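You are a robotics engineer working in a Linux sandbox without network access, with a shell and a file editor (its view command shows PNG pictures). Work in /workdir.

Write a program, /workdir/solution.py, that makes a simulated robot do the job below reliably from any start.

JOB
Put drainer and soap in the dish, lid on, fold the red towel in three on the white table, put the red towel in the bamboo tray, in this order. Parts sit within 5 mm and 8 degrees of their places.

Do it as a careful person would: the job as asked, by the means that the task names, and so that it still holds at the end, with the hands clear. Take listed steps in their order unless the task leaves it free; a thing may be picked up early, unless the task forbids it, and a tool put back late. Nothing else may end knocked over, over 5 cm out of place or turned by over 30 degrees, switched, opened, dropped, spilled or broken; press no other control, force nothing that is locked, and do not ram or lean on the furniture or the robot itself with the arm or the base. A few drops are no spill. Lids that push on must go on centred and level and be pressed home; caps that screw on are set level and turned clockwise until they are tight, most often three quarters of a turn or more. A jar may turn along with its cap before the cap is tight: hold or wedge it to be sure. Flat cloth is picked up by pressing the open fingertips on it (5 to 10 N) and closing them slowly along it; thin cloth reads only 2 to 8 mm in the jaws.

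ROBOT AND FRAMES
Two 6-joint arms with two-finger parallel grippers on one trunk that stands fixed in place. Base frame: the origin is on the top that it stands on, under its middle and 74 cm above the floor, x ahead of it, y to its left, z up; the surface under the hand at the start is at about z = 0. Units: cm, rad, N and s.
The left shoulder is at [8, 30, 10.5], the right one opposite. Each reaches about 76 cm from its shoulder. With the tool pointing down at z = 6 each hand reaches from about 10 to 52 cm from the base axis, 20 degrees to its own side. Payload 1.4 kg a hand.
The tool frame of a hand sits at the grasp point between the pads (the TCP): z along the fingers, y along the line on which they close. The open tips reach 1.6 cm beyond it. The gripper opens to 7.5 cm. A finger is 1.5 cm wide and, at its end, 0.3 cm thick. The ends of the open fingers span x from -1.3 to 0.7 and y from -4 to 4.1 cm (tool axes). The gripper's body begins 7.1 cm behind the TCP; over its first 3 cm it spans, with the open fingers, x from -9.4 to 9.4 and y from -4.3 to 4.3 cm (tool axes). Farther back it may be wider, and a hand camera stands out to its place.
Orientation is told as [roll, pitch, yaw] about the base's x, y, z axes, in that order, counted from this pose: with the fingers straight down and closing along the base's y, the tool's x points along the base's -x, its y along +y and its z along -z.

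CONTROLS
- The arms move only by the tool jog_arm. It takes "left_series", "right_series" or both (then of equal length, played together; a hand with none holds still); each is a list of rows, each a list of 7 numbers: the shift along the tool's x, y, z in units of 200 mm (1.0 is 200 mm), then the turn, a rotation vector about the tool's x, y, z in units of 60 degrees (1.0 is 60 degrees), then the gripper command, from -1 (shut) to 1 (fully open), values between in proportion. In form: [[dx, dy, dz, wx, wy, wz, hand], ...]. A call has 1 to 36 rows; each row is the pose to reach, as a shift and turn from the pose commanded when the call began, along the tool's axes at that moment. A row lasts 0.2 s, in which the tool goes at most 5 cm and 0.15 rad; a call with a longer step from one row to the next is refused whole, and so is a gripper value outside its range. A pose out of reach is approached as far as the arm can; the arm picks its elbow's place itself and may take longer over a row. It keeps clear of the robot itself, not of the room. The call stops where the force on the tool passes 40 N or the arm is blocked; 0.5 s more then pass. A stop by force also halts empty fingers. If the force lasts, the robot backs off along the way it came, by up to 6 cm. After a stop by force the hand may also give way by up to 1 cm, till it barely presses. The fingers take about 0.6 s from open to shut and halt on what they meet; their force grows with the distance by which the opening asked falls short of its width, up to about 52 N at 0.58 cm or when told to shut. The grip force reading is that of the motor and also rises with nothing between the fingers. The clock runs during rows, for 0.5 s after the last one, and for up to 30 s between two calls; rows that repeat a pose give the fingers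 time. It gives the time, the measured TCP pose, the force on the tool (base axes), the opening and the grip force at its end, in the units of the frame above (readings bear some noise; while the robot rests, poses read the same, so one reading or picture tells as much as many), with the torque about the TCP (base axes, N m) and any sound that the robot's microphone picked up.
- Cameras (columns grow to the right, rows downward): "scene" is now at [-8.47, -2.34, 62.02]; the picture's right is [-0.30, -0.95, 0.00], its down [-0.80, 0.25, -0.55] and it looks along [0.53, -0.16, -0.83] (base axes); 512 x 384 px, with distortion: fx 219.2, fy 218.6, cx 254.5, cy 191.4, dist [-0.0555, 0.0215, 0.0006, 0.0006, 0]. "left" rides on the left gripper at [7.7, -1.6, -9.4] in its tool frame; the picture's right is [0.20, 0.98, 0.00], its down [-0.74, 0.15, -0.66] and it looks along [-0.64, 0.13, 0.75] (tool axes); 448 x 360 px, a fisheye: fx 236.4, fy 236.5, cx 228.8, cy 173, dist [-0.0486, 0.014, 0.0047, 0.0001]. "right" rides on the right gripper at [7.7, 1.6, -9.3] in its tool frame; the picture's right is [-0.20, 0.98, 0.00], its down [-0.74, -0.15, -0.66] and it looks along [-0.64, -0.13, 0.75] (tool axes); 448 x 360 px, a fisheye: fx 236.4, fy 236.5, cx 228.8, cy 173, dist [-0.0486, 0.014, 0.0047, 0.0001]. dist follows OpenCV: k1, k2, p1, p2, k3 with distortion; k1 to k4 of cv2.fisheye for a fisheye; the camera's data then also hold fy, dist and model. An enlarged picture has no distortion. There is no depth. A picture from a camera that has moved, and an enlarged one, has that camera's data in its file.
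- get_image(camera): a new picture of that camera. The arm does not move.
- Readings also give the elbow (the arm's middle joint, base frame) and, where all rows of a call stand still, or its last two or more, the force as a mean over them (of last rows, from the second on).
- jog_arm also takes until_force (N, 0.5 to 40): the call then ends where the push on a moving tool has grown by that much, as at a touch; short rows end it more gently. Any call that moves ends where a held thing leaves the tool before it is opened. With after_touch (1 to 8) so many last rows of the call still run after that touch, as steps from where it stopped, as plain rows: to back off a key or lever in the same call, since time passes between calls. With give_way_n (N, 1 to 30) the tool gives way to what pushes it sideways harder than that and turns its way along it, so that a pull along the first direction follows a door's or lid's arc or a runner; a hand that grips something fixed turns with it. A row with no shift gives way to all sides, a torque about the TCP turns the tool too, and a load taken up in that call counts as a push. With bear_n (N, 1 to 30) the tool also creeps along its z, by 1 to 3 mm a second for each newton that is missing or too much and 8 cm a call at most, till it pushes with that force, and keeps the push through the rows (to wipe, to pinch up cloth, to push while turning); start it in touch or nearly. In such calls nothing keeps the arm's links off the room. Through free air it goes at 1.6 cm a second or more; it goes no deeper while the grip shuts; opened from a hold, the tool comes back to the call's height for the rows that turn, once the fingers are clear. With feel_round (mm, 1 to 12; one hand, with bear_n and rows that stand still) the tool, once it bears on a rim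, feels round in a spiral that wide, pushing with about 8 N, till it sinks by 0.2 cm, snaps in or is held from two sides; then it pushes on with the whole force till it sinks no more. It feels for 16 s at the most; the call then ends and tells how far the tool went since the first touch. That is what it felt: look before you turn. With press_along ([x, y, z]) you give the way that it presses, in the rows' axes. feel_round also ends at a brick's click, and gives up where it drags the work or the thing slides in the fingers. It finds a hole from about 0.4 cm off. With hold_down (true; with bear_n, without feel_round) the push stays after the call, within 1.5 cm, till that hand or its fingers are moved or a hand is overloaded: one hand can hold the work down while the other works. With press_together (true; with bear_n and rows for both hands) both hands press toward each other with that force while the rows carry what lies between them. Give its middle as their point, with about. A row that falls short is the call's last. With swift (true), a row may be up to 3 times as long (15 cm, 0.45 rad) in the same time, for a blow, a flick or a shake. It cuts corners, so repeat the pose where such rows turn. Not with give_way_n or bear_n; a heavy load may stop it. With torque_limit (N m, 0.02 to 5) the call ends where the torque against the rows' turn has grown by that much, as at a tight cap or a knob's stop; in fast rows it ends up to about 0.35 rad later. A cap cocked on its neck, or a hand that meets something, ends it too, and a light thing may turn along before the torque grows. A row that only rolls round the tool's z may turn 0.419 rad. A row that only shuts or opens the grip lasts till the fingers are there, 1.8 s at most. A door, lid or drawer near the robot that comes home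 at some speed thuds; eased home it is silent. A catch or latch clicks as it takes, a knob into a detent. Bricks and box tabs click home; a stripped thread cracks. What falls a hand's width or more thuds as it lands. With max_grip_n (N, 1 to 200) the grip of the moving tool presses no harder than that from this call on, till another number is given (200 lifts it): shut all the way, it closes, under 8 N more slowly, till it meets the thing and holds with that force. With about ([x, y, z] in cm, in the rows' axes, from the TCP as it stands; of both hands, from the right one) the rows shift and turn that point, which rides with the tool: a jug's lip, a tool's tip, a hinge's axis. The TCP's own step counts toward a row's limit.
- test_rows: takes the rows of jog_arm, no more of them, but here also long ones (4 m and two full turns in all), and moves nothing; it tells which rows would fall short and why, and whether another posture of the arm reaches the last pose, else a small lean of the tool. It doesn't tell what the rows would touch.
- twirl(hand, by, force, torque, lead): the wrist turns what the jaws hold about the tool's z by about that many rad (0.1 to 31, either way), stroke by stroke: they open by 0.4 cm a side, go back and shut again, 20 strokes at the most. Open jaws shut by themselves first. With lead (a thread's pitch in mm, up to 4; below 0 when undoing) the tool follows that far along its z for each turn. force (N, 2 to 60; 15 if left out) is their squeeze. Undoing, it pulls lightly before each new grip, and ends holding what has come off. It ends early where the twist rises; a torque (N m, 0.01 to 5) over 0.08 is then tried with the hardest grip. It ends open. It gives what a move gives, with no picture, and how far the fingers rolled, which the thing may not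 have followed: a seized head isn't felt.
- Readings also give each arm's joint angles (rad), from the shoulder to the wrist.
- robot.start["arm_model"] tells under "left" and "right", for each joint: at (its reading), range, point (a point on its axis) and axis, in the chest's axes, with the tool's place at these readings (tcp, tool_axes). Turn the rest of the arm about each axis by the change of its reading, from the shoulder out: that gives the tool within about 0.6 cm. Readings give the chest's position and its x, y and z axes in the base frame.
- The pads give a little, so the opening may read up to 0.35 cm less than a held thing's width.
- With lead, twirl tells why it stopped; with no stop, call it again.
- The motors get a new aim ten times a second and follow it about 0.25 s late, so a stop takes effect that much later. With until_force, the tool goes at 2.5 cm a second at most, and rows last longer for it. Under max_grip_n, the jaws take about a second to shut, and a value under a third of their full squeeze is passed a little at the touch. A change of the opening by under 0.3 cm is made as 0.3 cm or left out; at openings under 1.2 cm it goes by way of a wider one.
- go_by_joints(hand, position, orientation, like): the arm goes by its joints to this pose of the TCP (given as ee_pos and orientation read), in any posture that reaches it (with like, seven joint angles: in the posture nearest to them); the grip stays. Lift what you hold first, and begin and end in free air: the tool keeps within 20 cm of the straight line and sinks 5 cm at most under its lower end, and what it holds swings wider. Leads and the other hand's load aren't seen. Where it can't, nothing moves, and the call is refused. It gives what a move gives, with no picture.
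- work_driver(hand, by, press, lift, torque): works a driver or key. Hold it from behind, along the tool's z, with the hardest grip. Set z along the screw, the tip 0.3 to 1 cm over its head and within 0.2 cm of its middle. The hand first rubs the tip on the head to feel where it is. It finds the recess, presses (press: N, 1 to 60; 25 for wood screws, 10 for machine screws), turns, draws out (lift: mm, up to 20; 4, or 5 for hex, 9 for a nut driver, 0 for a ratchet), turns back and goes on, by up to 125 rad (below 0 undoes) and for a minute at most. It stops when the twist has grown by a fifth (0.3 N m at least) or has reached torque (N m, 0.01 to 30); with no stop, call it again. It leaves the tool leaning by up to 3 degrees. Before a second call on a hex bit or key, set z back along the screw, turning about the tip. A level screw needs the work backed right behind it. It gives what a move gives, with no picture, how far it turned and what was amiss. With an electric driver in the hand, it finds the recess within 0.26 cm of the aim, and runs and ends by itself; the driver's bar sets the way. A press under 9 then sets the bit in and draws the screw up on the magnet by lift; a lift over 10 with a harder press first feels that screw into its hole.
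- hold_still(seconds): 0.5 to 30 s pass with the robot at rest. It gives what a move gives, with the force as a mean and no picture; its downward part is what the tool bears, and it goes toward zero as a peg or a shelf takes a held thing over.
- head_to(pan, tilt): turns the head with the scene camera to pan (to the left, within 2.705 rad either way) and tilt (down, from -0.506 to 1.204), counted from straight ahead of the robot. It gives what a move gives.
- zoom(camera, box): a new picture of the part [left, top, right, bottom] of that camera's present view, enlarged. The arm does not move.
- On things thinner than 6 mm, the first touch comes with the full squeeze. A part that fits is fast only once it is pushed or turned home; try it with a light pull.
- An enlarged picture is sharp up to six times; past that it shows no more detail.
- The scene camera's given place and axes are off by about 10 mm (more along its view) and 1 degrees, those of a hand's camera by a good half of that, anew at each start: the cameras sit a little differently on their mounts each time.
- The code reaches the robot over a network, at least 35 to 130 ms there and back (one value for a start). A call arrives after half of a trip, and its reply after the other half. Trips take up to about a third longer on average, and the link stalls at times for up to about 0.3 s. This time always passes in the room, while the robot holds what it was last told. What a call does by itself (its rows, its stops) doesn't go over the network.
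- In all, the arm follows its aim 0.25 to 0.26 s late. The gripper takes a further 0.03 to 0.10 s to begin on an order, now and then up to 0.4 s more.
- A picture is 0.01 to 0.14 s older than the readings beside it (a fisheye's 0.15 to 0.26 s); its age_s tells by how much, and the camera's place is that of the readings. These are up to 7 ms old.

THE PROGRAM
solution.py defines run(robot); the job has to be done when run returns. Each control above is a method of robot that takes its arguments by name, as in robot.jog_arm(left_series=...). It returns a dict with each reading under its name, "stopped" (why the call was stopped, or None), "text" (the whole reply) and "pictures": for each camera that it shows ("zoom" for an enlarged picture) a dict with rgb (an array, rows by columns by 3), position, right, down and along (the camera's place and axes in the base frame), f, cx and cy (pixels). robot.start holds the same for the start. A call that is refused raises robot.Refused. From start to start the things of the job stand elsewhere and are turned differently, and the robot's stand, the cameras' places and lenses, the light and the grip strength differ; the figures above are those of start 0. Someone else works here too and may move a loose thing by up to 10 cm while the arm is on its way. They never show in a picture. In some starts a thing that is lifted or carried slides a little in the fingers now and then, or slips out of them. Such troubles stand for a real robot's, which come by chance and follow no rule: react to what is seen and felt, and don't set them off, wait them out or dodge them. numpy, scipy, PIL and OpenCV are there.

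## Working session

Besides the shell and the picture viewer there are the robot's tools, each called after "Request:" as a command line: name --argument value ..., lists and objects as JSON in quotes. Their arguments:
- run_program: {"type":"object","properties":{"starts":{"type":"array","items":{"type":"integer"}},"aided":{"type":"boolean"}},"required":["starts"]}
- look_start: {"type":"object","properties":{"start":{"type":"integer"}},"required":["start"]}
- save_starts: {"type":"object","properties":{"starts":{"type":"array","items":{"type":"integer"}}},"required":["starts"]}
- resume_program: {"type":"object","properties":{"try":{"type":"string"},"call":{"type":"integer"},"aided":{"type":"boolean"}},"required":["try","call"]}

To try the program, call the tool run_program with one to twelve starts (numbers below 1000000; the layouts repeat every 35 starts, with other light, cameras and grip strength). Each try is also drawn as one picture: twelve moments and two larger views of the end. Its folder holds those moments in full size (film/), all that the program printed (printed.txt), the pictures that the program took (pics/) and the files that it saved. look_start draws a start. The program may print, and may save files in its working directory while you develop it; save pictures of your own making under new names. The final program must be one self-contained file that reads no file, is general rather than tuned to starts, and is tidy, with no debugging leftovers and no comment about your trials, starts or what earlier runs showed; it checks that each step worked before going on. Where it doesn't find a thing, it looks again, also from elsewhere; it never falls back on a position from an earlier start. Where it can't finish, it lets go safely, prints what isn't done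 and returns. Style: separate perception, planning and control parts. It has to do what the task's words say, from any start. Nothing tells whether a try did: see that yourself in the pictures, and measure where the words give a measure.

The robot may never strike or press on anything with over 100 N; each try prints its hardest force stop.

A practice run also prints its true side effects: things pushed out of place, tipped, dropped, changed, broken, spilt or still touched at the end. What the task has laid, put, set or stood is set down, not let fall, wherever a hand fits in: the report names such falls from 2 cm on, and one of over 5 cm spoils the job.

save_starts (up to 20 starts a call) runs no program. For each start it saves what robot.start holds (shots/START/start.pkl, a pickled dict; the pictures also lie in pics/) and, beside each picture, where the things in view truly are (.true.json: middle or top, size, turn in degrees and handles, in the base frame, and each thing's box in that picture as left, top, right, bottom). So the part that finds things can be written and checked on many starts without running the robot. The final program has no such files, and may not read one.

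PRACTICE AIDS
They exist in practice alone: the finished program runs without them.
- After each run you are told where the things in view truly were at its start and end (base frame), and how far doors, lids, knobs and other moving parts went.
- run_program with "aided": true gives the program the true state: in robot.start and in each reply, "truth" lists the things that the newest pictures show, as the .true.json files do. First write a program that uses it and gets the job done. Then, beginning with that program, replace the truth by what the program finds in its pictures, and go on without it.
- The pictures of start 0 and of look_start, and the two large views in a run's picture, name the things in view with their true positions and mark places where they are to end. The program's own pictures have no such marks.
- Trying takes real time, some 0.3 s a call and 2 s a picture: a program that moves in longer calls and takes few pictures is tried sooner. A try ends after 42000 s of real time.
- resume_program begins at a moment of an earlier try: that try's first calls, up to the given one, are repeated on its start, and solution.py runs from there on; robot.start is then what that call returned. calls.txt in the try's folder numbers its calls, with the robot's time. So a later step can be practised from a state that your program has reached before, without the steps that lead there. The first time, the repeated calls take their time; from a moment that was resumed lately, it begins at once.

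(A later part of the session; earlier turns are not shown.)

```bash
cd /workdir/runs/045_start594/pics && python3 /workdir/dev/tile.py 4 400 007_scene.png 008_zoom.png 009_zoom.png 010_zoom.png 011_zoom.png 012_zoom.png 013_zoom.png 014_zoom.png 015_zoom.png 020_zoom.png 021_zoom.png 034_right.png; cat 034_right.json | head -c 700; cd /workdir/dev; cat lib.py | head -60; cat src/42_things.py
```

```text
{"position": [43.7, -54.16, 9.65], "right": [0.6868, 0.718, 0.1131], "down": [0.1124, -0.2587, 0.9594], "along": [0.7181, -0.6462, -0.2584], "f": 236.4, "cx": 228.8, "cy": 173.0, "fy": 236.5, "dist": [-0.0486, 0.014, 0.0047, 0.0001], "model": "fisheye", "age_s": 0.207}import glob,pickle,json,sys,os
sys.path.insert(0,'/workdir/dev')
for _f in sorted(glob.glob('/workdir/dev/'+os.environ.get('SRC','src')+'/*.py')): exec(compile(open(_f).read(),_f,'exec'))
from tile import tile
np.set_printoptions(precision=2,suppress=True,linewidth=170)
def note(*a): pass
def shot(n):
    s=pickle.load(open(f'/workdir/shots/{n}/start.pkl','rb')); s['truth']=json.load(open(f'/workdir/shots/{n}/pics/000_scene.true.json'))['things']; return s
def rpose(r,h): return np.array(r[h+'_ee_pos']),Rotation.from_euler('xyz',r[h+'_orientation']).as_matrix()@DOWN
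def bgr(v): return np.ascontiguousarray(v.rgb[...,::-1])
def dots(im,P,c=(0,255,255),r=1):
    for p in np.reshape(P,(-1,2)):
        if np.all(np.abs(p)<5000): cv2.circle(im,tuple((p*16).astype(int).tolist()),int(r*16),c,-1,cv2.LINE_AA,4)
def poly(im,P,c=(0,255,255),closed=True): cv2.polylines(im,[(np.clip(P,-3000,3000)*16).astype(np.int32)],closed,c,1,cv2.LINE_AA,4)
def label(im,t): cv2.putText(im,str(t),(3,14),0,0.5,(0,0,0),3); cv2.putText(im,str(t),(3,14),0,0.5,(0,255,255),1); return im
def show(ims,cols,w=None): cv2.imwrite('/workdir/dev/t.png',tile(ims,cols,w))
def runlog(d):
    st,log=pickle.load(open(f'/workdir/runs/{d}/log.pkl','rb'))
    for e in log:
        for p in e[-1].get('pictures',{}).values():
            if p['rgb'].ndim<3: p['rgb']=cv2.imdecode(p['rgb'],1)
    return st,log
def u8(v): return np.ascontiguousarray((np.clip(v.rgb,0,1)*255).astype(np.uint8)[...,::-1])
def find(T,key): return next((t for t in T if key in t['name'] and 'inside' not in t['name']),None)
def keep_fit(*a): pass
def truth_error(s): return None


# ======================================================================================================================
# Perception: rigid things
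# ======================================================================================================================

def rounded_ring(half_length, half_width, radius, height):
    angles = np.radians(np.arange(0, 91, 15)[None] + np.arange(0, 360, 90)[:, None])
    corners = np.array([[1, 1], [-1, 1], [-1, -1], [1, -1]]) * (half_length - radius, half_width - radius)
    return at_height((corners[:, None] + radius * direction(angles)).reshape(-1, 2), height)


def bulged_ring(half_length, half_width, power, height):
    rays = direction(np.radians(np.arange(0, 360, 7.5)))
    return at_height(rays / np.linalg.norm(rays, power, axis=1, keepdims=True) * (half_length, half_width), height)


class Shape:
    """A thing as the convex hull of some rings. Its origin is the middle of its foot, and x runs along its length.

    Below `mirrors` its sides show the table rather than their own colour.
    """

    def __init__(self, name, material, height, rings, mirrors=-1.0):
        self.name, self.material, self.height, self.mirrors = name, material, height, mirrors
        self.points = np.concatenate(rings)
        self.half = self.points[:, :2].max(0)


DISH = Shape("dish", "teal", 1.3, [bulged_ring(6.17, 4.56, 4.9, 0.1), bulged_ring(6.2, 4.59, 4.9, 0.3),
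                                   rounded_ring(5.05, 3.45, 1.65, 1.2)])
DRAINER = Shape("drainer", "wood", 1.3, [rounded_ring(4.2, 2.6, 0.1, height) for height in (0.55, 1.3)])
SOAP = Shape("soap", "purple", 1.9, [rounded_ring(3.1 - inset, 2.0 - inset, 0.6 - inset, height)
                                     for inset, height in ((0.3, 0.08), (0, 0.55), (0, 1.35), (0.3, 1.82))])
LID = Shape("lid", "teal", 6.3, [rounded_ring(5.67 - inset, 4.07 - inset, 2.1 - inset, height)
                                 for inset, height in ((0, 0), (0, 3.6), (0.13, 4.0), (0.6, 4.2))], mirrors=3.0)
TRAY = Shape("tray", "wood", 2.8, [rounded_ring(18.5 - inset, 12.5 - inset, 1.6 - inset, height)
                                   for inset, height in ((0.2, 0), (0, 0.4), (0, 2.6), (0.2, 2.8))])
RIM_WIDTH = 0.9
RIM_HALF = TRAY.half - RIM_WIDTH / 2
THINGS = (TRAY, LID, DISH, SOAP, DRAINER)
TABLE_HALF = np.array([69.0, 35.0])
SEAT = {DRAINER: 0.6, SOAP: 1.9, LID: 0.5}


def outline(view, shape, pose, count=96):
    """Evenly spaced points of the thing's outline as this camera sees it, in the thing's own frame."""
    rays = placed(shape.points, pose) - view.position
    along = unit(rays.mean(0))
    right = unit(np.cross(view.axes[:, 1], along))
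    flat = rays @ np.stack([right, np.cross(along, right)], 1) / (rays @ along)[:, None]
    hull = cv2.convexHull(flat.astype(np.float32), returnPoints=False)[:, 0]
    hull = np.append(hull, hull[0])
    length = np.append(0, np.cumsum(np.linalg.norm(np.diff(flat[hull], axis=0), axis=1)))
    marks = np.linspace(0, length[-1], count, endpoint=False)
    return np.stack([np.interp(marks, length, column) for column in shape.points[hull].T], 1)


def silhouette(view, shape, pose, margin=0.0):
    pixels = view.project(placed(outline(view, shape, pose, 48), pose))
    return hull_mask(view, [pixels], margin * scale_at(view, pose[0]))


def material_map(view, shape):
    """Where the picture shows the thing's material, with its slots filled in."""
    strength = colour_strength(view.rgb, shape.material)
    if shape is DRAINER:
        slot = int(0.45 * view.matrix[0, 0] / (view.position[2] / max(-view.axes[2, 2], 0.6))) | 1
        disc = cv2.getStructuringElement(cv2.MORPH_ELLIPSE, (slot + 2, slot + 2))
        strength = cv2.morphologyEx(strength, cv2.MORPH_CLOSE, disc)
    return strength


def edges_near(rgb, strength, hidden, pixels, reach):
    """For each point of an outline: its outward normal, the edge's place, whether there is one, whether it is hidden.

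    The edge is the steepest change of colour close to where the material ends.
    """
    outward = -normal(unit(np.roll(pixels, -1, 0) - np.roll(pixels, 1, 0)))
    along = np.linspace(-1.4, 1.4, 57) * reach
    places = pixels[:, None] + outward[:, None] * along[:, None]
    step = along[1] - along[0]
    blur = max(1.0 / step, 1.0)
    profile = sample(strength, places)
    fall = -ndimage.gaussian_filter1d(profile, blur, axis=1, order=1) * blur * 2.5
    beyond = np.maximum.accumulate(ndimage.uniform_filter1d(profile, 5, axis=1)[:, ::-1], 1)[:, ::-1]
    beyond = beyond[:, np.minimum(np.arange(57) + int(3 * blur) + 2, 56)]
    best = (fall * (1.05 - beyond) * (np.abs(along) <= reach)).argmax(1)
    change = np.linalg.norm(ndimage.gaussian_filter1d(sample(rgb, places), blur, axis=1, order=1), axis=-1)
    weight = ((change + 1e-4) * np.exp(-((along - along[best, None]) / max(2.5, step)) ** 2)) ** 6
    edges = pixels + outward * (weight @ along / weight.sum(1))[:, None]
    inside = np.all((edges > 3) & (edges < np.array(strength.shape[::-1]) - 4), 1)
    found, within = fall[np.arange(len(pixels)), best] > 0.2, sample(rgb, pixels - 3 * outward)
    washed_out = ~found & ((within.min(-1) > 0.93) | (within.max(-1) < 0.17))
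    return outward, edges, found, (sample(hidden, edges) > 0.1) | (sample(hidden, pixels) > 0.1) | ~inside | washed_out


def shifted(pose, change):
    return pose[0] + change[:3], rotation_matrix(change[3:]) @ pose[1]


ON_TABLE = np.array([5, 5, 1e-3, 1e-4, 1e-4, 1])


def fit_outline(view, shape, pose, spread=ON_TABLE, hidden=False, reaches=(1.2, 0.6, 0.3, 0.25)):
    """The pose near this one in which the outline lies on the picture's edges.

    Also gives the share of the outline's visible part that agrees, and the share of it that is visible. Glare eats
    into glazed things, so on them an edge well inside the outline counts for little.
    """
    strength, hidden = material_map(view, shape), (view.hidden | hidden).astype(np.float32)
    change, glare = np.zeros(6), 2.0 if shape.material == "teal" else 50.0
    for reach in reaches:
        now = shifted(pose, change * spread)
        points = outline(view, shape, now)
        scale = scale_at(view, now[0])
        outward, edges, found, unknown = edges_near(view.rgb, strength, hidden, view.project(placed(points, now)),
                                                    max(reach * scale, 2.5))
        unknown |= points[:, 2] < shape.mirrors
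        found, noise = found & ~unknown, max(0.03, 0.006 * shape.half[0]) * scale + 0.5

        def misses(x):
            return ((view.project(placed(points, shifted(pose, x * spread))) - edges) * outward).sum(1)

        def costs(x):
            error = misses(x)[found] / (noise + 0.25 * (reach - reaches[-1]) * scale)
            error = np.where(error > 0, glare * np.tanh(error / glare), error)
            return np.append(np.sign(error) * np.sqrt(np.log1p(error ** 2)) * 0.6, x)

        change = least_squares(costs, change, method="lm", diff_step=1e-4, xtol=1e-4).x
    agrees = found & (np.abs(misses(change)) < 2 * noise)
    return shifted(pose, change * spread), agrees.sum() / max((~unknown).sum(), 1), (~unknown).mean()


def search_outline(view, shape, pose, reach, turns=(0.0,), hidden=False):
    """The pose, slid by up to `reach` and turned, whose outline best parts the material from what is round it."""
    strength, known = material_map(view, shape), (~(view.hidden | hidden)).astype(np.float32)
    band = 0.09 * shape.half[0] + 0.1
    slides = at_height(square_grid((0, 0), reach, band * 0.8).reshape(-1, 2), 0.0)
    best = (-np.inf, pose)
    for turn in turns:
        turned = (pose[0], turn_about(2, turn) @ pose[1])
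        points = outline(view, shape, turned, 40)
        pixels = view.project(placed(points, turned))
        outward = -normal(unit(np.roll(pixels, -1, 0) - np.roll(pixels, 1, 0))) * band * scale_at(view, pose[0])
        keep = points[:, 2] >= shape.mirrors
        pixels = view.project(placed(points[keep], turned) + slides[:, None])
        inner, outer = pixels - outward[keep], pixels + outward[keep]
        weight = sample(known, inner) * sample(known, outer)
        scores = ((sample(strength, inner) - sample(strength, outer)) * weight).sum(1) / (weight.sum(1) + 20)
        if scores.max() > best[0]:
            best = (scores.max(), (pose[0] + slides[scores.argmax()], turned[1]))
    return best[1], best[0]


def find_table(view):
    """The pose of the table top: the rectangle that is brighter than its surroundings all along its edge."""
    length, width = (2 * TABLE_HALF).astype(int)
    white = np.log(view.rgb.min(-1) + 0.05)
    known = (view.rgb.max(-1) > 0.15) & ~colour_mask(view.rgb, "red") & ~colour_mask(view.rgb, "teal")
    best = (-np.inf, None)
    for yaw in np.radians(np.arange(0, 180, 1.0)):
        grid = placed(at_height(square_grid((0, 0), 120, 1.0), 0.0), standing((25, 10), yaw))
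        pixels = view.project(grid)
        values, seen = sample(white, pixels), sample(known.astype(np.float32), pixels) * view.sees(grid)
        score = 0.0
        for axis, span, gap in ((0, length, width), (1, width, length)):
            rise = np.clip(np.roll(values, -1, axis) - np.roll(values, 1, axis), -0.25, 0.25)
            rise *= np.roll(seen, -1, axis) * np.roll(seen, 1, axis)
            rise = ndimage.uniform_filter1d(rise, span, 1 - axis, mode="constant") * span
            score += ndimage.shift(rise, np.eye(2)[axis] * gap / 2, order=0)
            score -= ndimage.shift(rise, -np.eye(2)[axis] * gap / 2, order=0)
        if score.max() > best[0]:
            best = (score.max(), standing(grid.reshape(-1, 3)[score.argmax()], yaw))
    return best[1]


def table_margin(table, points):
    """How far inside the table's edge the points are."""
    local = (np.asarray(points, float)[..., :2] - table[0][:2]) @ table[1][:2, :2]
    return (TABLE_HALF - np.abs(local)).min(-1)


def patches(view, table, material, size, height, without=False):
    """The places on the table where most of a material lies within about `size`, the best first."""
    grid = at_height(square_grid((35, 10), 85, 0.5), height)
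    strength = colour_strength(view.rgb, material) * ~(view.hidden | without)
    amount = sample(strength.astype(np.float32), view.project(grid)) * view.sees(grid)
    amount *= (table_margin(table, grid) > -1) & (grid[..., 0] > 2)
    amount = cv2.GaussianBlur(amount, (0, 0), size)
    peaks = (amount == ndimage.maximum_filter(amount, int(3 * size) | 1)) & (amount > 0.1)
    return grid[peaks][np.argsort(-amount[peaks])][:, :2]
```

View /workdir/dev/t.png

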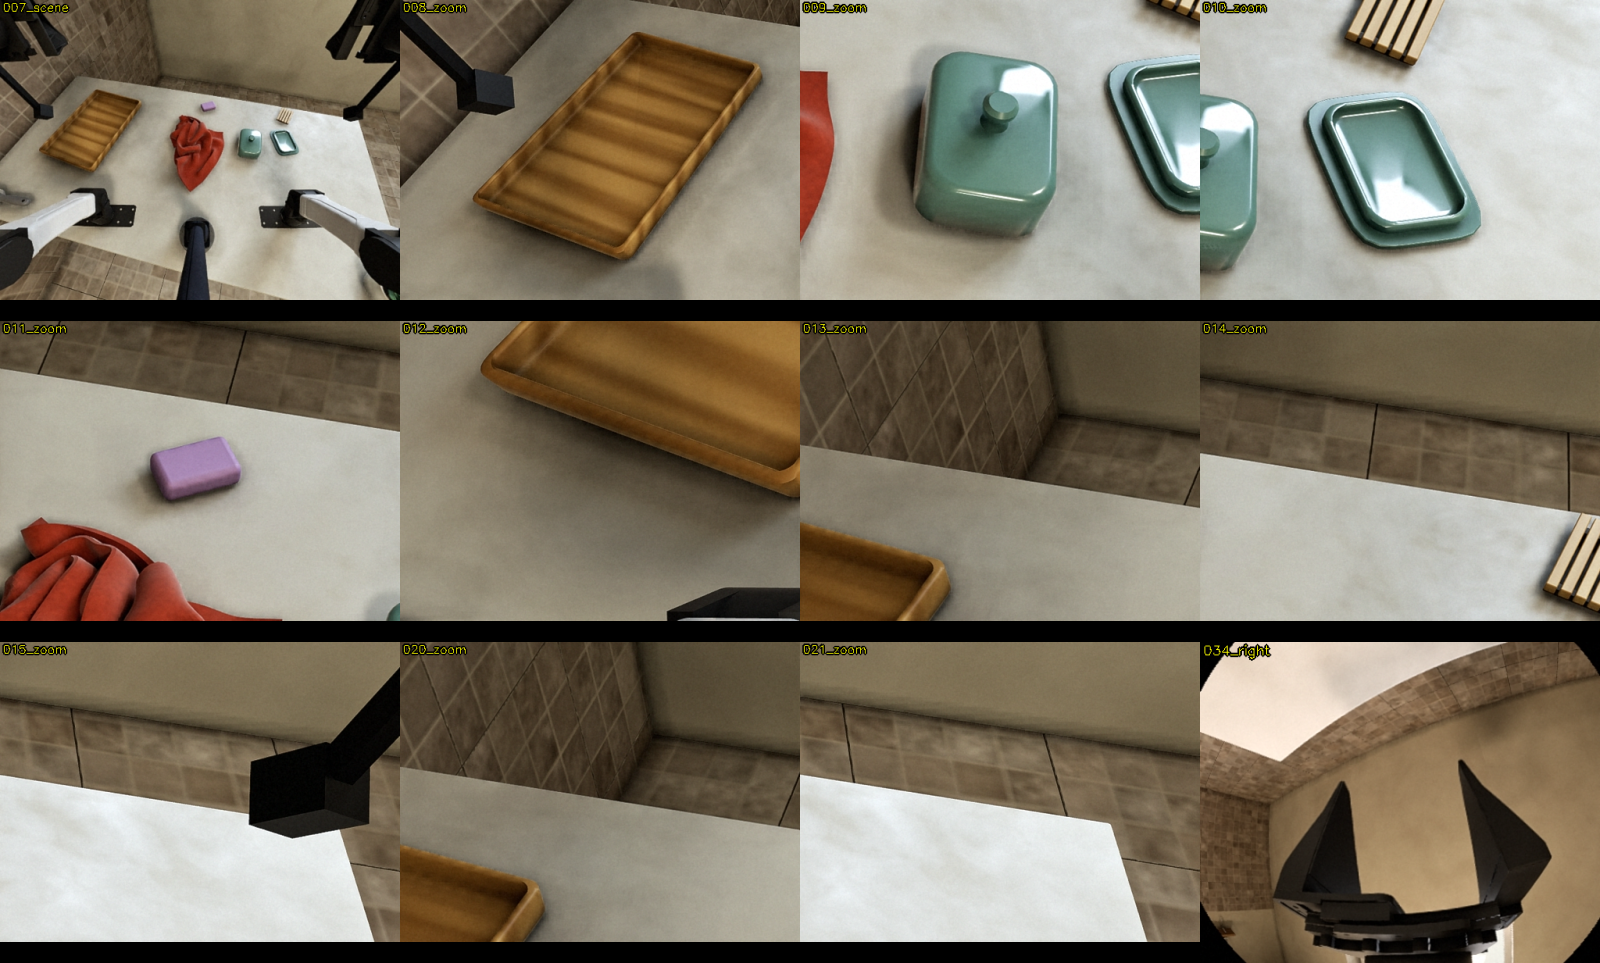

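```bash
cd /workdir/dev; cat src/40_percep.py src/44_scene.py
```

```text
# ======================================================================================================================
# Perception: cameras and colours
# ======================================================================================================================

@dataclass
class View:
    """A picture with its camera.

    The columns of `axes` are the picture's right, its down and the line of sight; `hidden` marks the robot itself.
    """
    rgb: np.ndarray
    position: np.ndarray
    axes: np.ndarray
    matrix: np.ndarray
    distortion: np.ndarray
    fisheye: bool
    hidden: np.ndarray = False

    @classmethod
    def of(cls, picture):
        matrix = np.array([[picture["f"], 0, picture["cx"]], [0, picture.get("fy", picture["f"]), picture["cy"]],
                           [0, 0, 1.0]])
        axes = Rotation.from_matrix(np.array([picture["right"], picture["down"], picture["along"]]).T).as_matrix()
        return cls(np.asarray(picture["rgb"]), np.array(picture["position"], float), axes, matrix,
                   np.array(picture.get("dist", np.zeros(5)), float), picture.get("model") == "fisheye")

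    def moved(self, correction):
        """The same picture from a camera that is shifted and turned by six numbers in its own axes."""
        return replace(self, position=self.position + self.axes @ correction[:3],
                       axes=self.axes @ rotation_matrix(correction[3:]))

    def project(self, points):
        local = (np.asarray(points, float) - self.position) @ self.axes
        across = np.maximum(np.hypot(local[..., 0], local[..., 1]), 1e-9)
        if self.fisheye:
            angle = np.arctan2(across, local[..., 2])
            flat = local[..., :2] * (angle * np.polyval([*self.distortion[::-1], 1], angle ** 2) / across)[..., None]
        else:
            k1, k2, p1, p2, k3 = self.distortion
            x, y = np.moveaxis(local[..., :2] / np.maximum(local[..., 2:], 1e-3), -1, 0)
            r2 = x * x + y * y
            gain = np.polyval([k3, k2, k1, 1], np.minimum(r2, 3.0))
            flat = np.stack([x * gain + 2 * p1 * x * y + p2 * (r2 + 2 * x * x),
                             y * gain + 2 * p2 * x * y + p1 * (r2 + 2 * y * y)], -1)
        return flat * self.matrix[[0, 1], [0, 1]] + self.matrix[:2, 2]

    def rays(self, pixels):
        pixels = np.asarray(pixels, float)
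        flat = (pixels - self.matrix[:2, 2]) / self.matrix[[0, 1], [0, 1]]
        if self.fisheye:
            angle = radius = np.maximum(np.linalg.norm(flat, axis=-1, keepdims=True), 1e-9)
            for _ in range(6):
                angle = radius / np.polyval([*self.distortion[::-1], 1], angle ** 2)
            local = np.concatenate([flat / radius * np.sin(angle), np.cos(angle)], -1)
        else:
            if self.distortion.any():
                flat = cv2.undistortPoints(pixels.reshape(-1, 1, 2), self.matrix, self.distortion).reshape(flat.shape)
            local = unit(at_height(flat, 1.0))
        return local @ self.axes.T

    def on_plane(self, pixels, height):
        """Where the pixels' rays meet the level plane at this height."""
        rays = self.rays(pixels)
        return self.position + rays * ((height - self.position[2]) / np.minimum(rays[..., 2], -1e-3))[..., None]

    def sees(self, points, border=2):
        pixels = self.project(points)
        ahead = (np.asarray(points, float) - self.position) @ self.axes[:, 2] > 0.5
        return ahead & np.all((pixels >= border) & (pixels < np.array(self.rgb.shape[1::-1]) - 1 - border), -1)


def sample(image, pixels):
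    """Interpolated values of an image at an array of pixel places."""
    pixels = np.asarray(pixels, np.float32)
    grid = pixels.reshape(-1, pixels.shape[-2], 2) if pixels.ndim > 1 else pixels.reshape(1, 1, 2)
    values = cv2.remap(image, grid, None, cv2.INTER_LINEAR, borderMode=cv2.BORDER_REPLICATE)
    return values.reshape(pixels.shape[:-1] + image.shape[2:])


def scale_at(view, point):
    """Pixels to a centimetre."""
    return np.linalg.norm(view.project(point + 0.1 * view.axes[:, 0]) - view.project(point)) * 10


def hull_mask(view, groups, margin=0.0):
    """The pixels inside the convex hull of any of these groups of pixels, or within a margin of it."""
    mask = np.zeros(view.rgb.shape[:2], np.uint8)
    for pixels in groups:
        hull = cv2.convexHull(np.clip(np.round(pixels), -4000, 4000).astype(np.int32).reshape(-1, 2))
        cv2.fillPoly(mask, [hull], 1)
        cv2.polylines(mask, [hull], True, 1, 1 + int(2 * margin))
    return mask.astype(bool)


# Each material's hue, how far that may stray (degrees), and its least saturation in the shade and in glare.
COLOURS = {"red": (6, 14, 0.38, 0.32), "wood": (35, 13, 0.29, 0.16), "teal": (160, 48, 0.12, 0.12),
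           "purple": (290, 56, 0.12, 0.12), "leaf": (150, 40, 0.25, 0.25)}
FINGERTIP = np.array([0.48, 0.17, 1.6])
FINGER = np.array([[0.55, 0, 1.6], [0.55, 0.35, 1.6], [-0.6, 0, 1.6], [0.6, 0, -1], [-1.3, 0, -1], [0.5, 2.4, -5],
                   [0.5, 2.6, -7], [0.3, 0, -7], [-4, 0, -7], [-4, 2.6, -7], [-0.3, 1.3, -2]])
PLATE_HOLES = np.array([[4, 21, 0.1], [8, 21, 0.1], [4, 25, 0.1], [8, 25, 0.1], [4, 35, 0.1], [4, 39, 0.1]])


def white_point(rgb):
    """The colour of the bright, nearly grey surfaces in a picture, with a mean of one."""
    pixels = rgb[::3, ::3].reshape(-1, 3).astype(np.float32)
    high, low = pixels.max(1), pixels.min(1)
    pixels = pixels[(high < 250) & (low > 0.55 * high) & (low > 40)]
    if len(pixels) < 200:
        return None
    pixels = pixels[pixels.sum(1) >= np.percentile(pixels.sum(1), 60)]
    return np.median(pixels / pixels.mean(1, keepdims=True), 0)


def balanced(rgb, white):
    """The picture as floats without its colour cast; burnt-out pixels stay white."""
    rgb = rgb.astype(np.float32)
    burnt = np.clip((rgb.max(-1, keepdims=True) - 240) / 15, 0, 1) * (rgb.min(-1, keepdims=True) > 190)
    return (rgb / white * (1 - burnt) + rgb.max(-1, keepdims=True) * burnt).astype(np.float32) / 255


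def colour_strength(rgb, material):
    """How much each pixel looks like the material, from 0 to 1."""
    hue, spread, *saturations = COLOURS[material]
    hsv = cv2.cvtColor(cv2.GaussianBlur(rgb, (0, 0), 0.8), cv2.COLOR_RGB2HSV)
    saturation = np.interp(hsv[..., 2], (0.55, 0.85), saturations).astype(np.float32)
    by_hue = 0.5 + (spread - np.abs(wrap(hsv[..., 0] - hue, 360))) / (0.6 * spread)
    by_saturation = 0.5 + (hsv[..., 1] - saturation) / np.minimum(1.2 * saturation, 0.2)
    by_chroma = hsv[..., 1] * hsv[..., 2] / 0.045 - 0.5
    return np.clip(np.minimum(np.minimum(by_hue, by_saturation), by_chroma), 0, 1)


def colour_mask(rgb, material):
    return colour_strength(rgb, material) > 0.5


def fingertips(pose, opening):
    """The two corners of the fingers that stand out farthest in the hand's own picture."""
    return pose[0] + (FINGERTIP + [0, opening / 2, 0]) * [[1, -1, 1], [1, 1, 1]] @ pose[1].T


def find_fingertip(brightness, guess):
    """The apex of the dark finger that reaches up to about this pixel, or None where the contrast is poor."""
    zoom, (left, top) = 4, np.round(guess).astype(int) - (28, 24)
    window = cv2.resize(brightness[top:top + 64, left:left + 56], None, fx=zoom, fy=zoom, interpolation=cv2.INTER_CUBIC)
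    dark, bright = np.percentile(window, 6), np.percentile(window[:40 * zoom], 30)
    if bright < 1.7 * dark + 0.06:
        return None
    labels, _ = ndimage.label(window < (1.2 * dark + 0.8 * bright) / 2)
    at_foot = np.bincount(labels[-1], minlength=2)[1:]
    rows, columns = np.nonzero(labels == at_foot.argmax() + 1)
    if not at_foot.any() or rows.min() == 0:
        return None
    apex = rows < rows.min() + 2 * zoom
    return (np.array([columns[apex].mean(), rows.min()]) + 0.5) / zoom - 0.5 + (left, top)


def fit_camera(view, points, pixels, spread, noise):
    """Moves the camera, in units of `spread`, until it shows the points at these pixels."""
    def misses(x):
        return np.append((view.moved(x * spread).project(points) - pixels).ravel() / noise, x)

    return least_squares(misses, np.zeros(6))


def mount_correction(view, tips, brightness):
    """The shift of a hand's camera that puts the fingertips where its picture shows them, or None."""
    found = [find_fingertip(brightness, pixel) for pixel in view.project(tips)]
    if any(pixel is None for pixel in found):
        return None
    spread = np.array([0.3, 0.3, 0.75, 0.008, 0.008, 0.008])
    fit = fit_camera(view, tips, found, spread, 0.5)
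    return fit.x * spread if fit.cost < 14 else None


def find_holes(view, holes):
    """Pairs of a base plate's hole and the pixel at which a close-up shows it."""
    brightness = cv2.GaussianBlur(view.rgb.max(-1), (0, 0), 1.0)
    size = np.linalg.norm(view.project(holes[0] + [0, 0.55, 0]) - view.project(holes[0]))
    plate = cv2.morphologyEx(brightness, cv2.MORPH_OPEN, np.ones((int(2 * size), int(2 * size))))
    table = np.percentile(brightness, 80)
    labels, _ = ndimage.label((brightness - plate > 0.35 * (table - plate)) & (plate < 0.62 * table))
    spots = []
    for index, box in enumerate(ndimage.find_objects(labels), 1):
        rows, columns = np.nonzero(labels[box] == index)
        extent = np.array([np.ptp(columns), np.ptp(rows)]) + 1
        if extent.min() > 0.7 * size and extent.max() < 1.5 * size and len(rows) > 0.65 * extent.prod():
            spots.append((columns.mean() + box[1].start, rows.mean() + box[0].start))
    if not spots:
        return []
    offsets = np.array(spots)[None] - view.project(holes)[:, None]
    misses = np.linalg.norm(offsets[None] - offsets.reshape(-1, 1, 1, 2), axis=-1)
    votes = (misses.min(2) < 1.2 * size).sum(1) - np.linalg.norm(offsets.reshape(-1, 2), axis=1) / (7 * size)
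    misses = misses[votes.argmax()]
    return [(hole, spots[row.argmin()]) for hole, row in zip(holes, misses) if row.min() < 1.2 * size]


def scene_correction(whole, close_ups):
    """The shift of the scene camera that puts the holes of the base plates where the close-ups show them, or None."""
    holes, pixels = [], []
    for hand, view in close_ups.items():
        found = find_holes(view, PLATE_HOLES * [1, SIDE[hand], 1])
        if len(found) < 3:
            return None
        holes += [hole for hole, _ in found]
        pixels += [whole.project(view.on_plane(pixel, 0.0)) for _, pixel in found]
    spread = np.array([0.6, 0.6, 0.9, 0.011, 0.011, 0.011])
    holes, pixels = np.array(holes), np.array(pixels)
    while len(holes) >= 6:
        fit = fit_camera(whole, holes, pixels, spread, 0.08)
        misses = np.linalg.norm(fit.fun[:-6].reshape(-1, 2), axis=1)
        if misses.max() < 4:
            return fit.x * spread
        holes, pixels = np.delete(holes, misses.argmax(), 0), np.delete(pixels, misses.argmax(), 0)
    return None


def robot_mask(view, camera, arms):
    """The part of a picture that the robot hides."""
    if camera in HANDS:
        finger = FINGER + [0, arms.width(camera) / 2, 0]
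        fingers = [view.project(placed(finger * [1, side, 1], arms.pose(camera))) for side in (-1, 1)]
        unlit = ndimage.binary_opening(view.rgb.max(-1) < 0.1, iterations=4)
        return hull_mask(view, fingers, 3) | ndimage.binary_dilation(unlit, iterations=4)
    groups = []
    for hand in HANDS:
        rings = []
        for centre, radius in list(zip(*arm_spheres(hand, arms.joints(hand), arms.width(hand))))[5:]:
            ray = unit(centre - view.position)
            if ray @ view.axes[:, 2] > 0.5:
                across = unit(np.cross(ray, view.axes[:, 1]))
                ring = direction(np.arange(0, 6.2, 0.52)) @ np.stack([across, np.cross(ray, across)])
                rings.append(view.project(centre + radius * ring))
                groups.append(np.concatenate(rings[-2:]))
    return hull_mask(view, groups)


class Eyes:
    """Takes pictures, and gives them free of colour cast and with the cameras' places corrected."""

    def __init__(self, arms):
        self.arms = arms
        self.white = {camera: np.ones(3) for camera in ("scene", *HANDS)}
        self.correction = {camera: np.zeros(6) for camera in self.white}
        self.mounts = {hand: [] for hand in HANDS}
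        for camera, picture in arms.reading.get("pictures", {}).items():
            self.develop(camera, picture)

    def develop(self, camera, picture):
        view = View.of(picture)
        white = white_point(view.rgb)
        if white is not None:
            self.white[camera] = white
        view.rgb = balanced(view.rgb, self.white[camera])
        if camera in HANDS and self.arms.opening[camera] == OPEN and len(self.mounts[camera]) < 5:
            tips = fingertips(self.arms.pose(camera), self.arms.width(camera))
            mount = mount_correction(view, tips, view.rgb.max(-1))
            if mount is not None:
                self.mounts[camera].append(mount)
                self.correction[camera] = np.median(self.mounts[camera], 0)
        return self.corrected(camera, view)

    def corrected(self, camera, view):
        view = view.moved(self.correction[camera])
        return replace(view, hidden=robot_mask(view, camera, self.arms))

    def look(self, camera):
        return self.develop(camera, self.arms.call("get_image", camera=camera)["pictures"][camera])

    def enlarge(self, camera, whole, points):
        """A close-up that holds these points; `whole` is a picture of that camera from where it is now."""
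        pixels = whole.project(np.reshape(points, (-1, 3)))
        frame = np.array(whole.rgb.shape[1::-1], float)
        size = frame * np.clip((np.ptp(pixels, axis=0) / frame).max(), 1 / 6, 0.98)
        corner = np.clip((pixels.min(0) + pixels.max(0) - size) / 2, 0, frame - size - 0.01)
        reply = self.arms.call("zoom", camera=camera, box=[float(value) for value in (*corner, *(corner + size))])
        view = View.of(reply["pictures"]["zoom"])
        view.rgb = balanced(view.rgb, self.white[camera])
        return self.corrected(camera, view)

    def calibrate_scene(self):
        """Corrects the scene camera's place by the base plates, which have to be in view."""
        self.correction["scene"] = np.zeros(6)
        whole = self.look("scene")
        plates = {hand: self.enlarge("scene", whole, arm_base(hand) + [[-6, -13, 0], [6, 13, 0]]) for hand in HANDS}
        correction = scene_correction(whole, plates)
        if correction is not None:
            self.correction["scene"] = correction
        return correction is not None


# ======================================================================================================================
# Perception: the scene
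# ======================================================================================================================

ALL_TURNS = np.radians(np.arange(0, 180, 10))
IN_AIR = np.array([1.5, 1.5, 1.0, 0.05, 0.05, 0.1])
ASKEW = np.array([1.5, 1.5, 1.0, 0.13, 0.13, 0.15])
FIRST_SIGHT = np.array([1.5, 1.5, 0.45, 0.03, 0.03, 0.1])
NEXT_SIGHT = np.array([1.0, 1.0, 0.15, 0.02, 0.02, 0.05])
REVISITED = np.array([0.6, 0.6, 0.12, 0.008, 0.008, 0.03])
IN_HAND = np.array([0.5, 0.5, 0.4, 0.04, 0.04, 0.05])
# The share of its outline that has to agree before a thing can't be mistaken; the lid's is much like the dish's.
BEYOND_DOUBT = {TRAY: 0.7, LID: 0.95, DISH: 0.85, SOAP: 0.8, DRAINER: 0.7}
NOT_SEEN = (None, 0.5)


@dataclass
class Scene:
    """What is known of the table top: the things' poses, other tall things, and points of the towel with its height."""
    table: tuple
    poses: dict = field(default_factory=dict)
    clutter: list = field(default_factory=list)
    cloth: np.ndarray = field(default_factory=lambda: np.zeros((0, 3)))

    def rest_height(self, shape, xy):
        return SEAT[shape] if shape in SEAT and DISH in self.poses and self.within_rim(xy) else 0.0

    def seat(self, shape):
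        """Where a part belongs."""
        return raised(self.poses[DISH], SEAT[shape])

    def seat_error(self, shape):
        """How a part is off its place: in x, in y and in its turn."""
        pose, seat = self.poses[shape], self.seat(shape)
        return np.append((pose[0] - seat[0])[:2], wrap(yaw_of(pose) - yaw_of(seat), np.pi))

    def within_rim(self, xy):
        return np.all(np.abs(placed(at_height(xy, 0.0), inverted(self.poses[DISH]))[:2]) < DISH.half - 1.2)

    def in_dish(self, shape):
        return self.within_rim(self.poses[shape][0])

    def on_dish(self, shape):
        """Whether any of the part lies over the dish."""
        points = placed(0.9 * shape.points, compose(inverted(self.poses[DISH]), self.poses[shape]))
        return np.all(np.abs(points[:, :2]) < DISH.half - 0.5, 1).any()


def confusing(view, shape, poses):
    """The part of a picture in which other things cover this one's outline or blend with it."""
    mask = np.zeros(view.rgb.shape[:2], bool)
    for other, pose in poses.items():
        above = shape in poses and pose[0][2] + other.height > poses[shape][0][2] + shape.height + 0.2
        if other is not shape and (above or other.material == shape.material) and view.sees(pose[0], -200):
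            mask |= silhouette(view, other, pose, 0.25)
    return mask


def around(pose, shape, margin):
    return placed(shape.points * (1 + margin / np.append(shape.half, shape.height)), pose)


def fit_on_table(view, shape, pose, scene, reach, turns):
    hidden = confusing(view, shape, {**scene.poses, shape: pose})
    pose, _ = search_outline(view, shape, pose, reach, turns, hidden)
    pose = standing(pose[0], yaw_of(pose), scene.rest_height(shape, pose[0]))
    reaches = (2.0, 1.0, 0.6) if shape is TRAY else (0.9, 0.5, 0.3, 0.25)
    pose, agrees, visible = fit_outline(view, shape, pose, ON_TABLE, hidden, reaches)
    return standing(pose[0], yaw_of(pose), pose[0][2]), agrees * min(visible / 0.2, 1)


def best_fit(*fits):
    return max(fits, key=lambda fit: fit[1])


def find_thing(eyes, camera, whole, shape, scene):
    """Looks for a thing where it was last seen, then wherever its colour shows. Gives its pose and a score."""
    best = NOT_SEEN
    if shape in scene.poses:
        last = scene.poses[shape]
        last = standing(last[0], yaw_of(last), scene.rest_height(shape, last[0]))
        view = eyes.enlarge(camera, whole, around(last, shape, 2.5))
        pose, score = fit_on_table(view, shape, last, scene, 1.0, (-0.12, 0.0, 0.12))
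        best = best_fit(best, (pose, score + 0.1 * (score > 0.55 and distance(pose[0], last[0]) < 1.5)))
    others = {other: pose for other, pose in scene.poses.items() if other.material == shape.material}
    size = 16 if shape is TRAY else 5
    for xy in patches(whole, scene.table, shape.material, size, 1.0, confusing(whole, shape, others))[:4]:
        if best[1] > BEYOND_DOUBT[shape]:
            break
        view = eyes.enlarge(camera, whole, at_height(square_grid(xy, shape.half[0] + 5, 2), 1.0))
        near_dish = shape in SEAT and DISH in scene.poses and distance(xy, scene.poses[DISH][0]) < 7
        fit = best_fit(*(fit_on_table(view, shape, standing(xy, 0.0, height), scene, 0.25 * size + 2.5, ALL_TURNS)
                         for height in ((0.0, SEAT[shape]) if near_dish else (0.0,))))
        best = best_fit(best, fit, fit_on_table(view, shape, fit[0], scene, 2.5, ALL_TURNS + 0.09))
    note('found', shape.name, best[1], best[0] and best[0][0])
    return best


def find_clutter(view, scene):
    """Places of greenish things other than the dish and its lid."""
    known = [pose[0] for shape, pose in scene.poses.items() if shape.material == "teal"]
    return [xy for xy in patches(view, scene.table, "leaf", 5, 6.0) if all(distance(xy, place) > 11 for place in known)]


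def cloth_points(view, table):
    """Points that cover the towel, with a guess at its height: low near its outline, higher within."""
    grid, strength = square_grid((35, 10), 75, 1.0), colour_strength(view.rgb, "red")
    levels = np.array([sample(strength, view.project(at_height(grid, z))) > 0.5 for z in np.arange(0.3, 6, 1.0)])
    red = ndimage.binary_opening(levels[0] & view.sees(at_height(grid, 0)) & (table_margin(table, grid) > -8))
    height = np.minimum(1.2 * ndimage.distance_transform_edt(red), np.cumprod(levels, 0).sum(0))
    return at_height(grid, height)[::2, ::2][red[::2, ::2]]


def fit_by_hand(view, shape, poses, reach, spread=IN_AIR, sure=0.5):
    """The pose of a thing in a hand's picture, as the arm's readings place it.

    It is searched for within `reach` of where it is expected; if it may lie askew on other things, also higher up. With
    no reach, a thing that hardly shows is taken to be there.
    """
    def fit_near(pose, reach, turn):
        if reach:
            pose, _ = search_outline(view, shape, pose, reach, np.arange(-turn, turn + 0.01, 0.1), hidden)
        return fit_outline(view, shape, pose, spread, hidden, (0.9, 0.5, 0.3, 0.25))

    hidden = confusing(view, shape, poses) | ndimage.binary_dilation(colour_mask(view.rgb, "red"), iterations=3)
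    fit = fit_near(poses[shape], reach, 0.1)
    if reach and spread is ASKEW and fit[1] < 0.85:
        higher = (fit_near(raised(poses[shape], by), reach + by, 0.4) for by in (0.5, 1.5, 2.5, 3.5))
        fit = best_fit(fit, *(other for other in higher if other[2] > 0.25))
    pose, agrees, visible = fit
    note('fit', shape.name, agrees, visible, pose[0] - poses[shape][0], np.degrees(rotation_vector(pose[1] @ poses[shape][1].T)))
    keep_fit(view, shape, pose, hidden)
    if visible < 0.16 and not reach:
        return poses[shape]
    if visible < 0.16 or agrees < (sure if reach else 0.3):
        raise Failed(f"the {shape.name} is not where it should be")
    return pose


def find_rim(view, tray, spot, reach=3.0):
    """The shift across the tray's rim by which a hand's picture shows it off; `spot` is on it, in the tray's frame."""
    outward = np.sign(spot[:2]) * np.eye(2)[np.argmin(TRAY.half - np.abs(spot[:2]))]
    edge = placed(at_height(np.where(outward, outward * TRAY.half, spot[:2]), 0.0), tray)
    outward = tray[1] @ at_height(outward, 0.0)
    ahead, across = np.meshgrid(np.arange(-reach, reach, 0.1), np.arange(-3, 3.1, 0.25))
    points = at_height(at_site(np.append(edge[:2], heading(outward)), ahead, across), TRAY.height)
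    red, green, blue = np.moveaxis(sample(view.rgb, view.project(points)), -1, 0)
    wood = ahead[0, ((blue < 0.68 * red - 0.04) & (green > 0.25 * red + 0.75 * blue)).mean(0) > 0.5]
    note('rim at', len(wood) and wood[-1])
    if len(wood) < 5 or wood[-1] > reach - 0.5:
        raise Failed("the tray is not where it should be")
    return wood[-1] * outward


def seating_error(view, shape, dish):
    """How a hand's picture shows a part to be off its place in x, in y and in its turn; None if it is not down."""
    seat = compose(dish, standing((0, 0), 0.0, SEAT[shape]))
    part = fit_by_hand(view, shape, {DISH: dish, shape: seat}, 0.0, IN_HAND)
    dish = fit_by_hand(view, DISH, {DISH: dish, shape: part}, 0.0, REVISITED)
    offset, rot = compose(inverted(dish), part)
    note('SITS', shape.name, offset, np.degrees(np.arccos(rot[2, 2])), 'true', truth_error(shape))
    if (offset[2] - SEAT[shape]) / 0.5 + np.arccos(rot[2, 2]) / 0.09 > (1.2 if shape is LID else 3.0):
        return None
    return np.append((turn_about(2, yaw_of(dish)) @ offset)[:2], wrap(heading(rot[:, 0]), np.pi))
```

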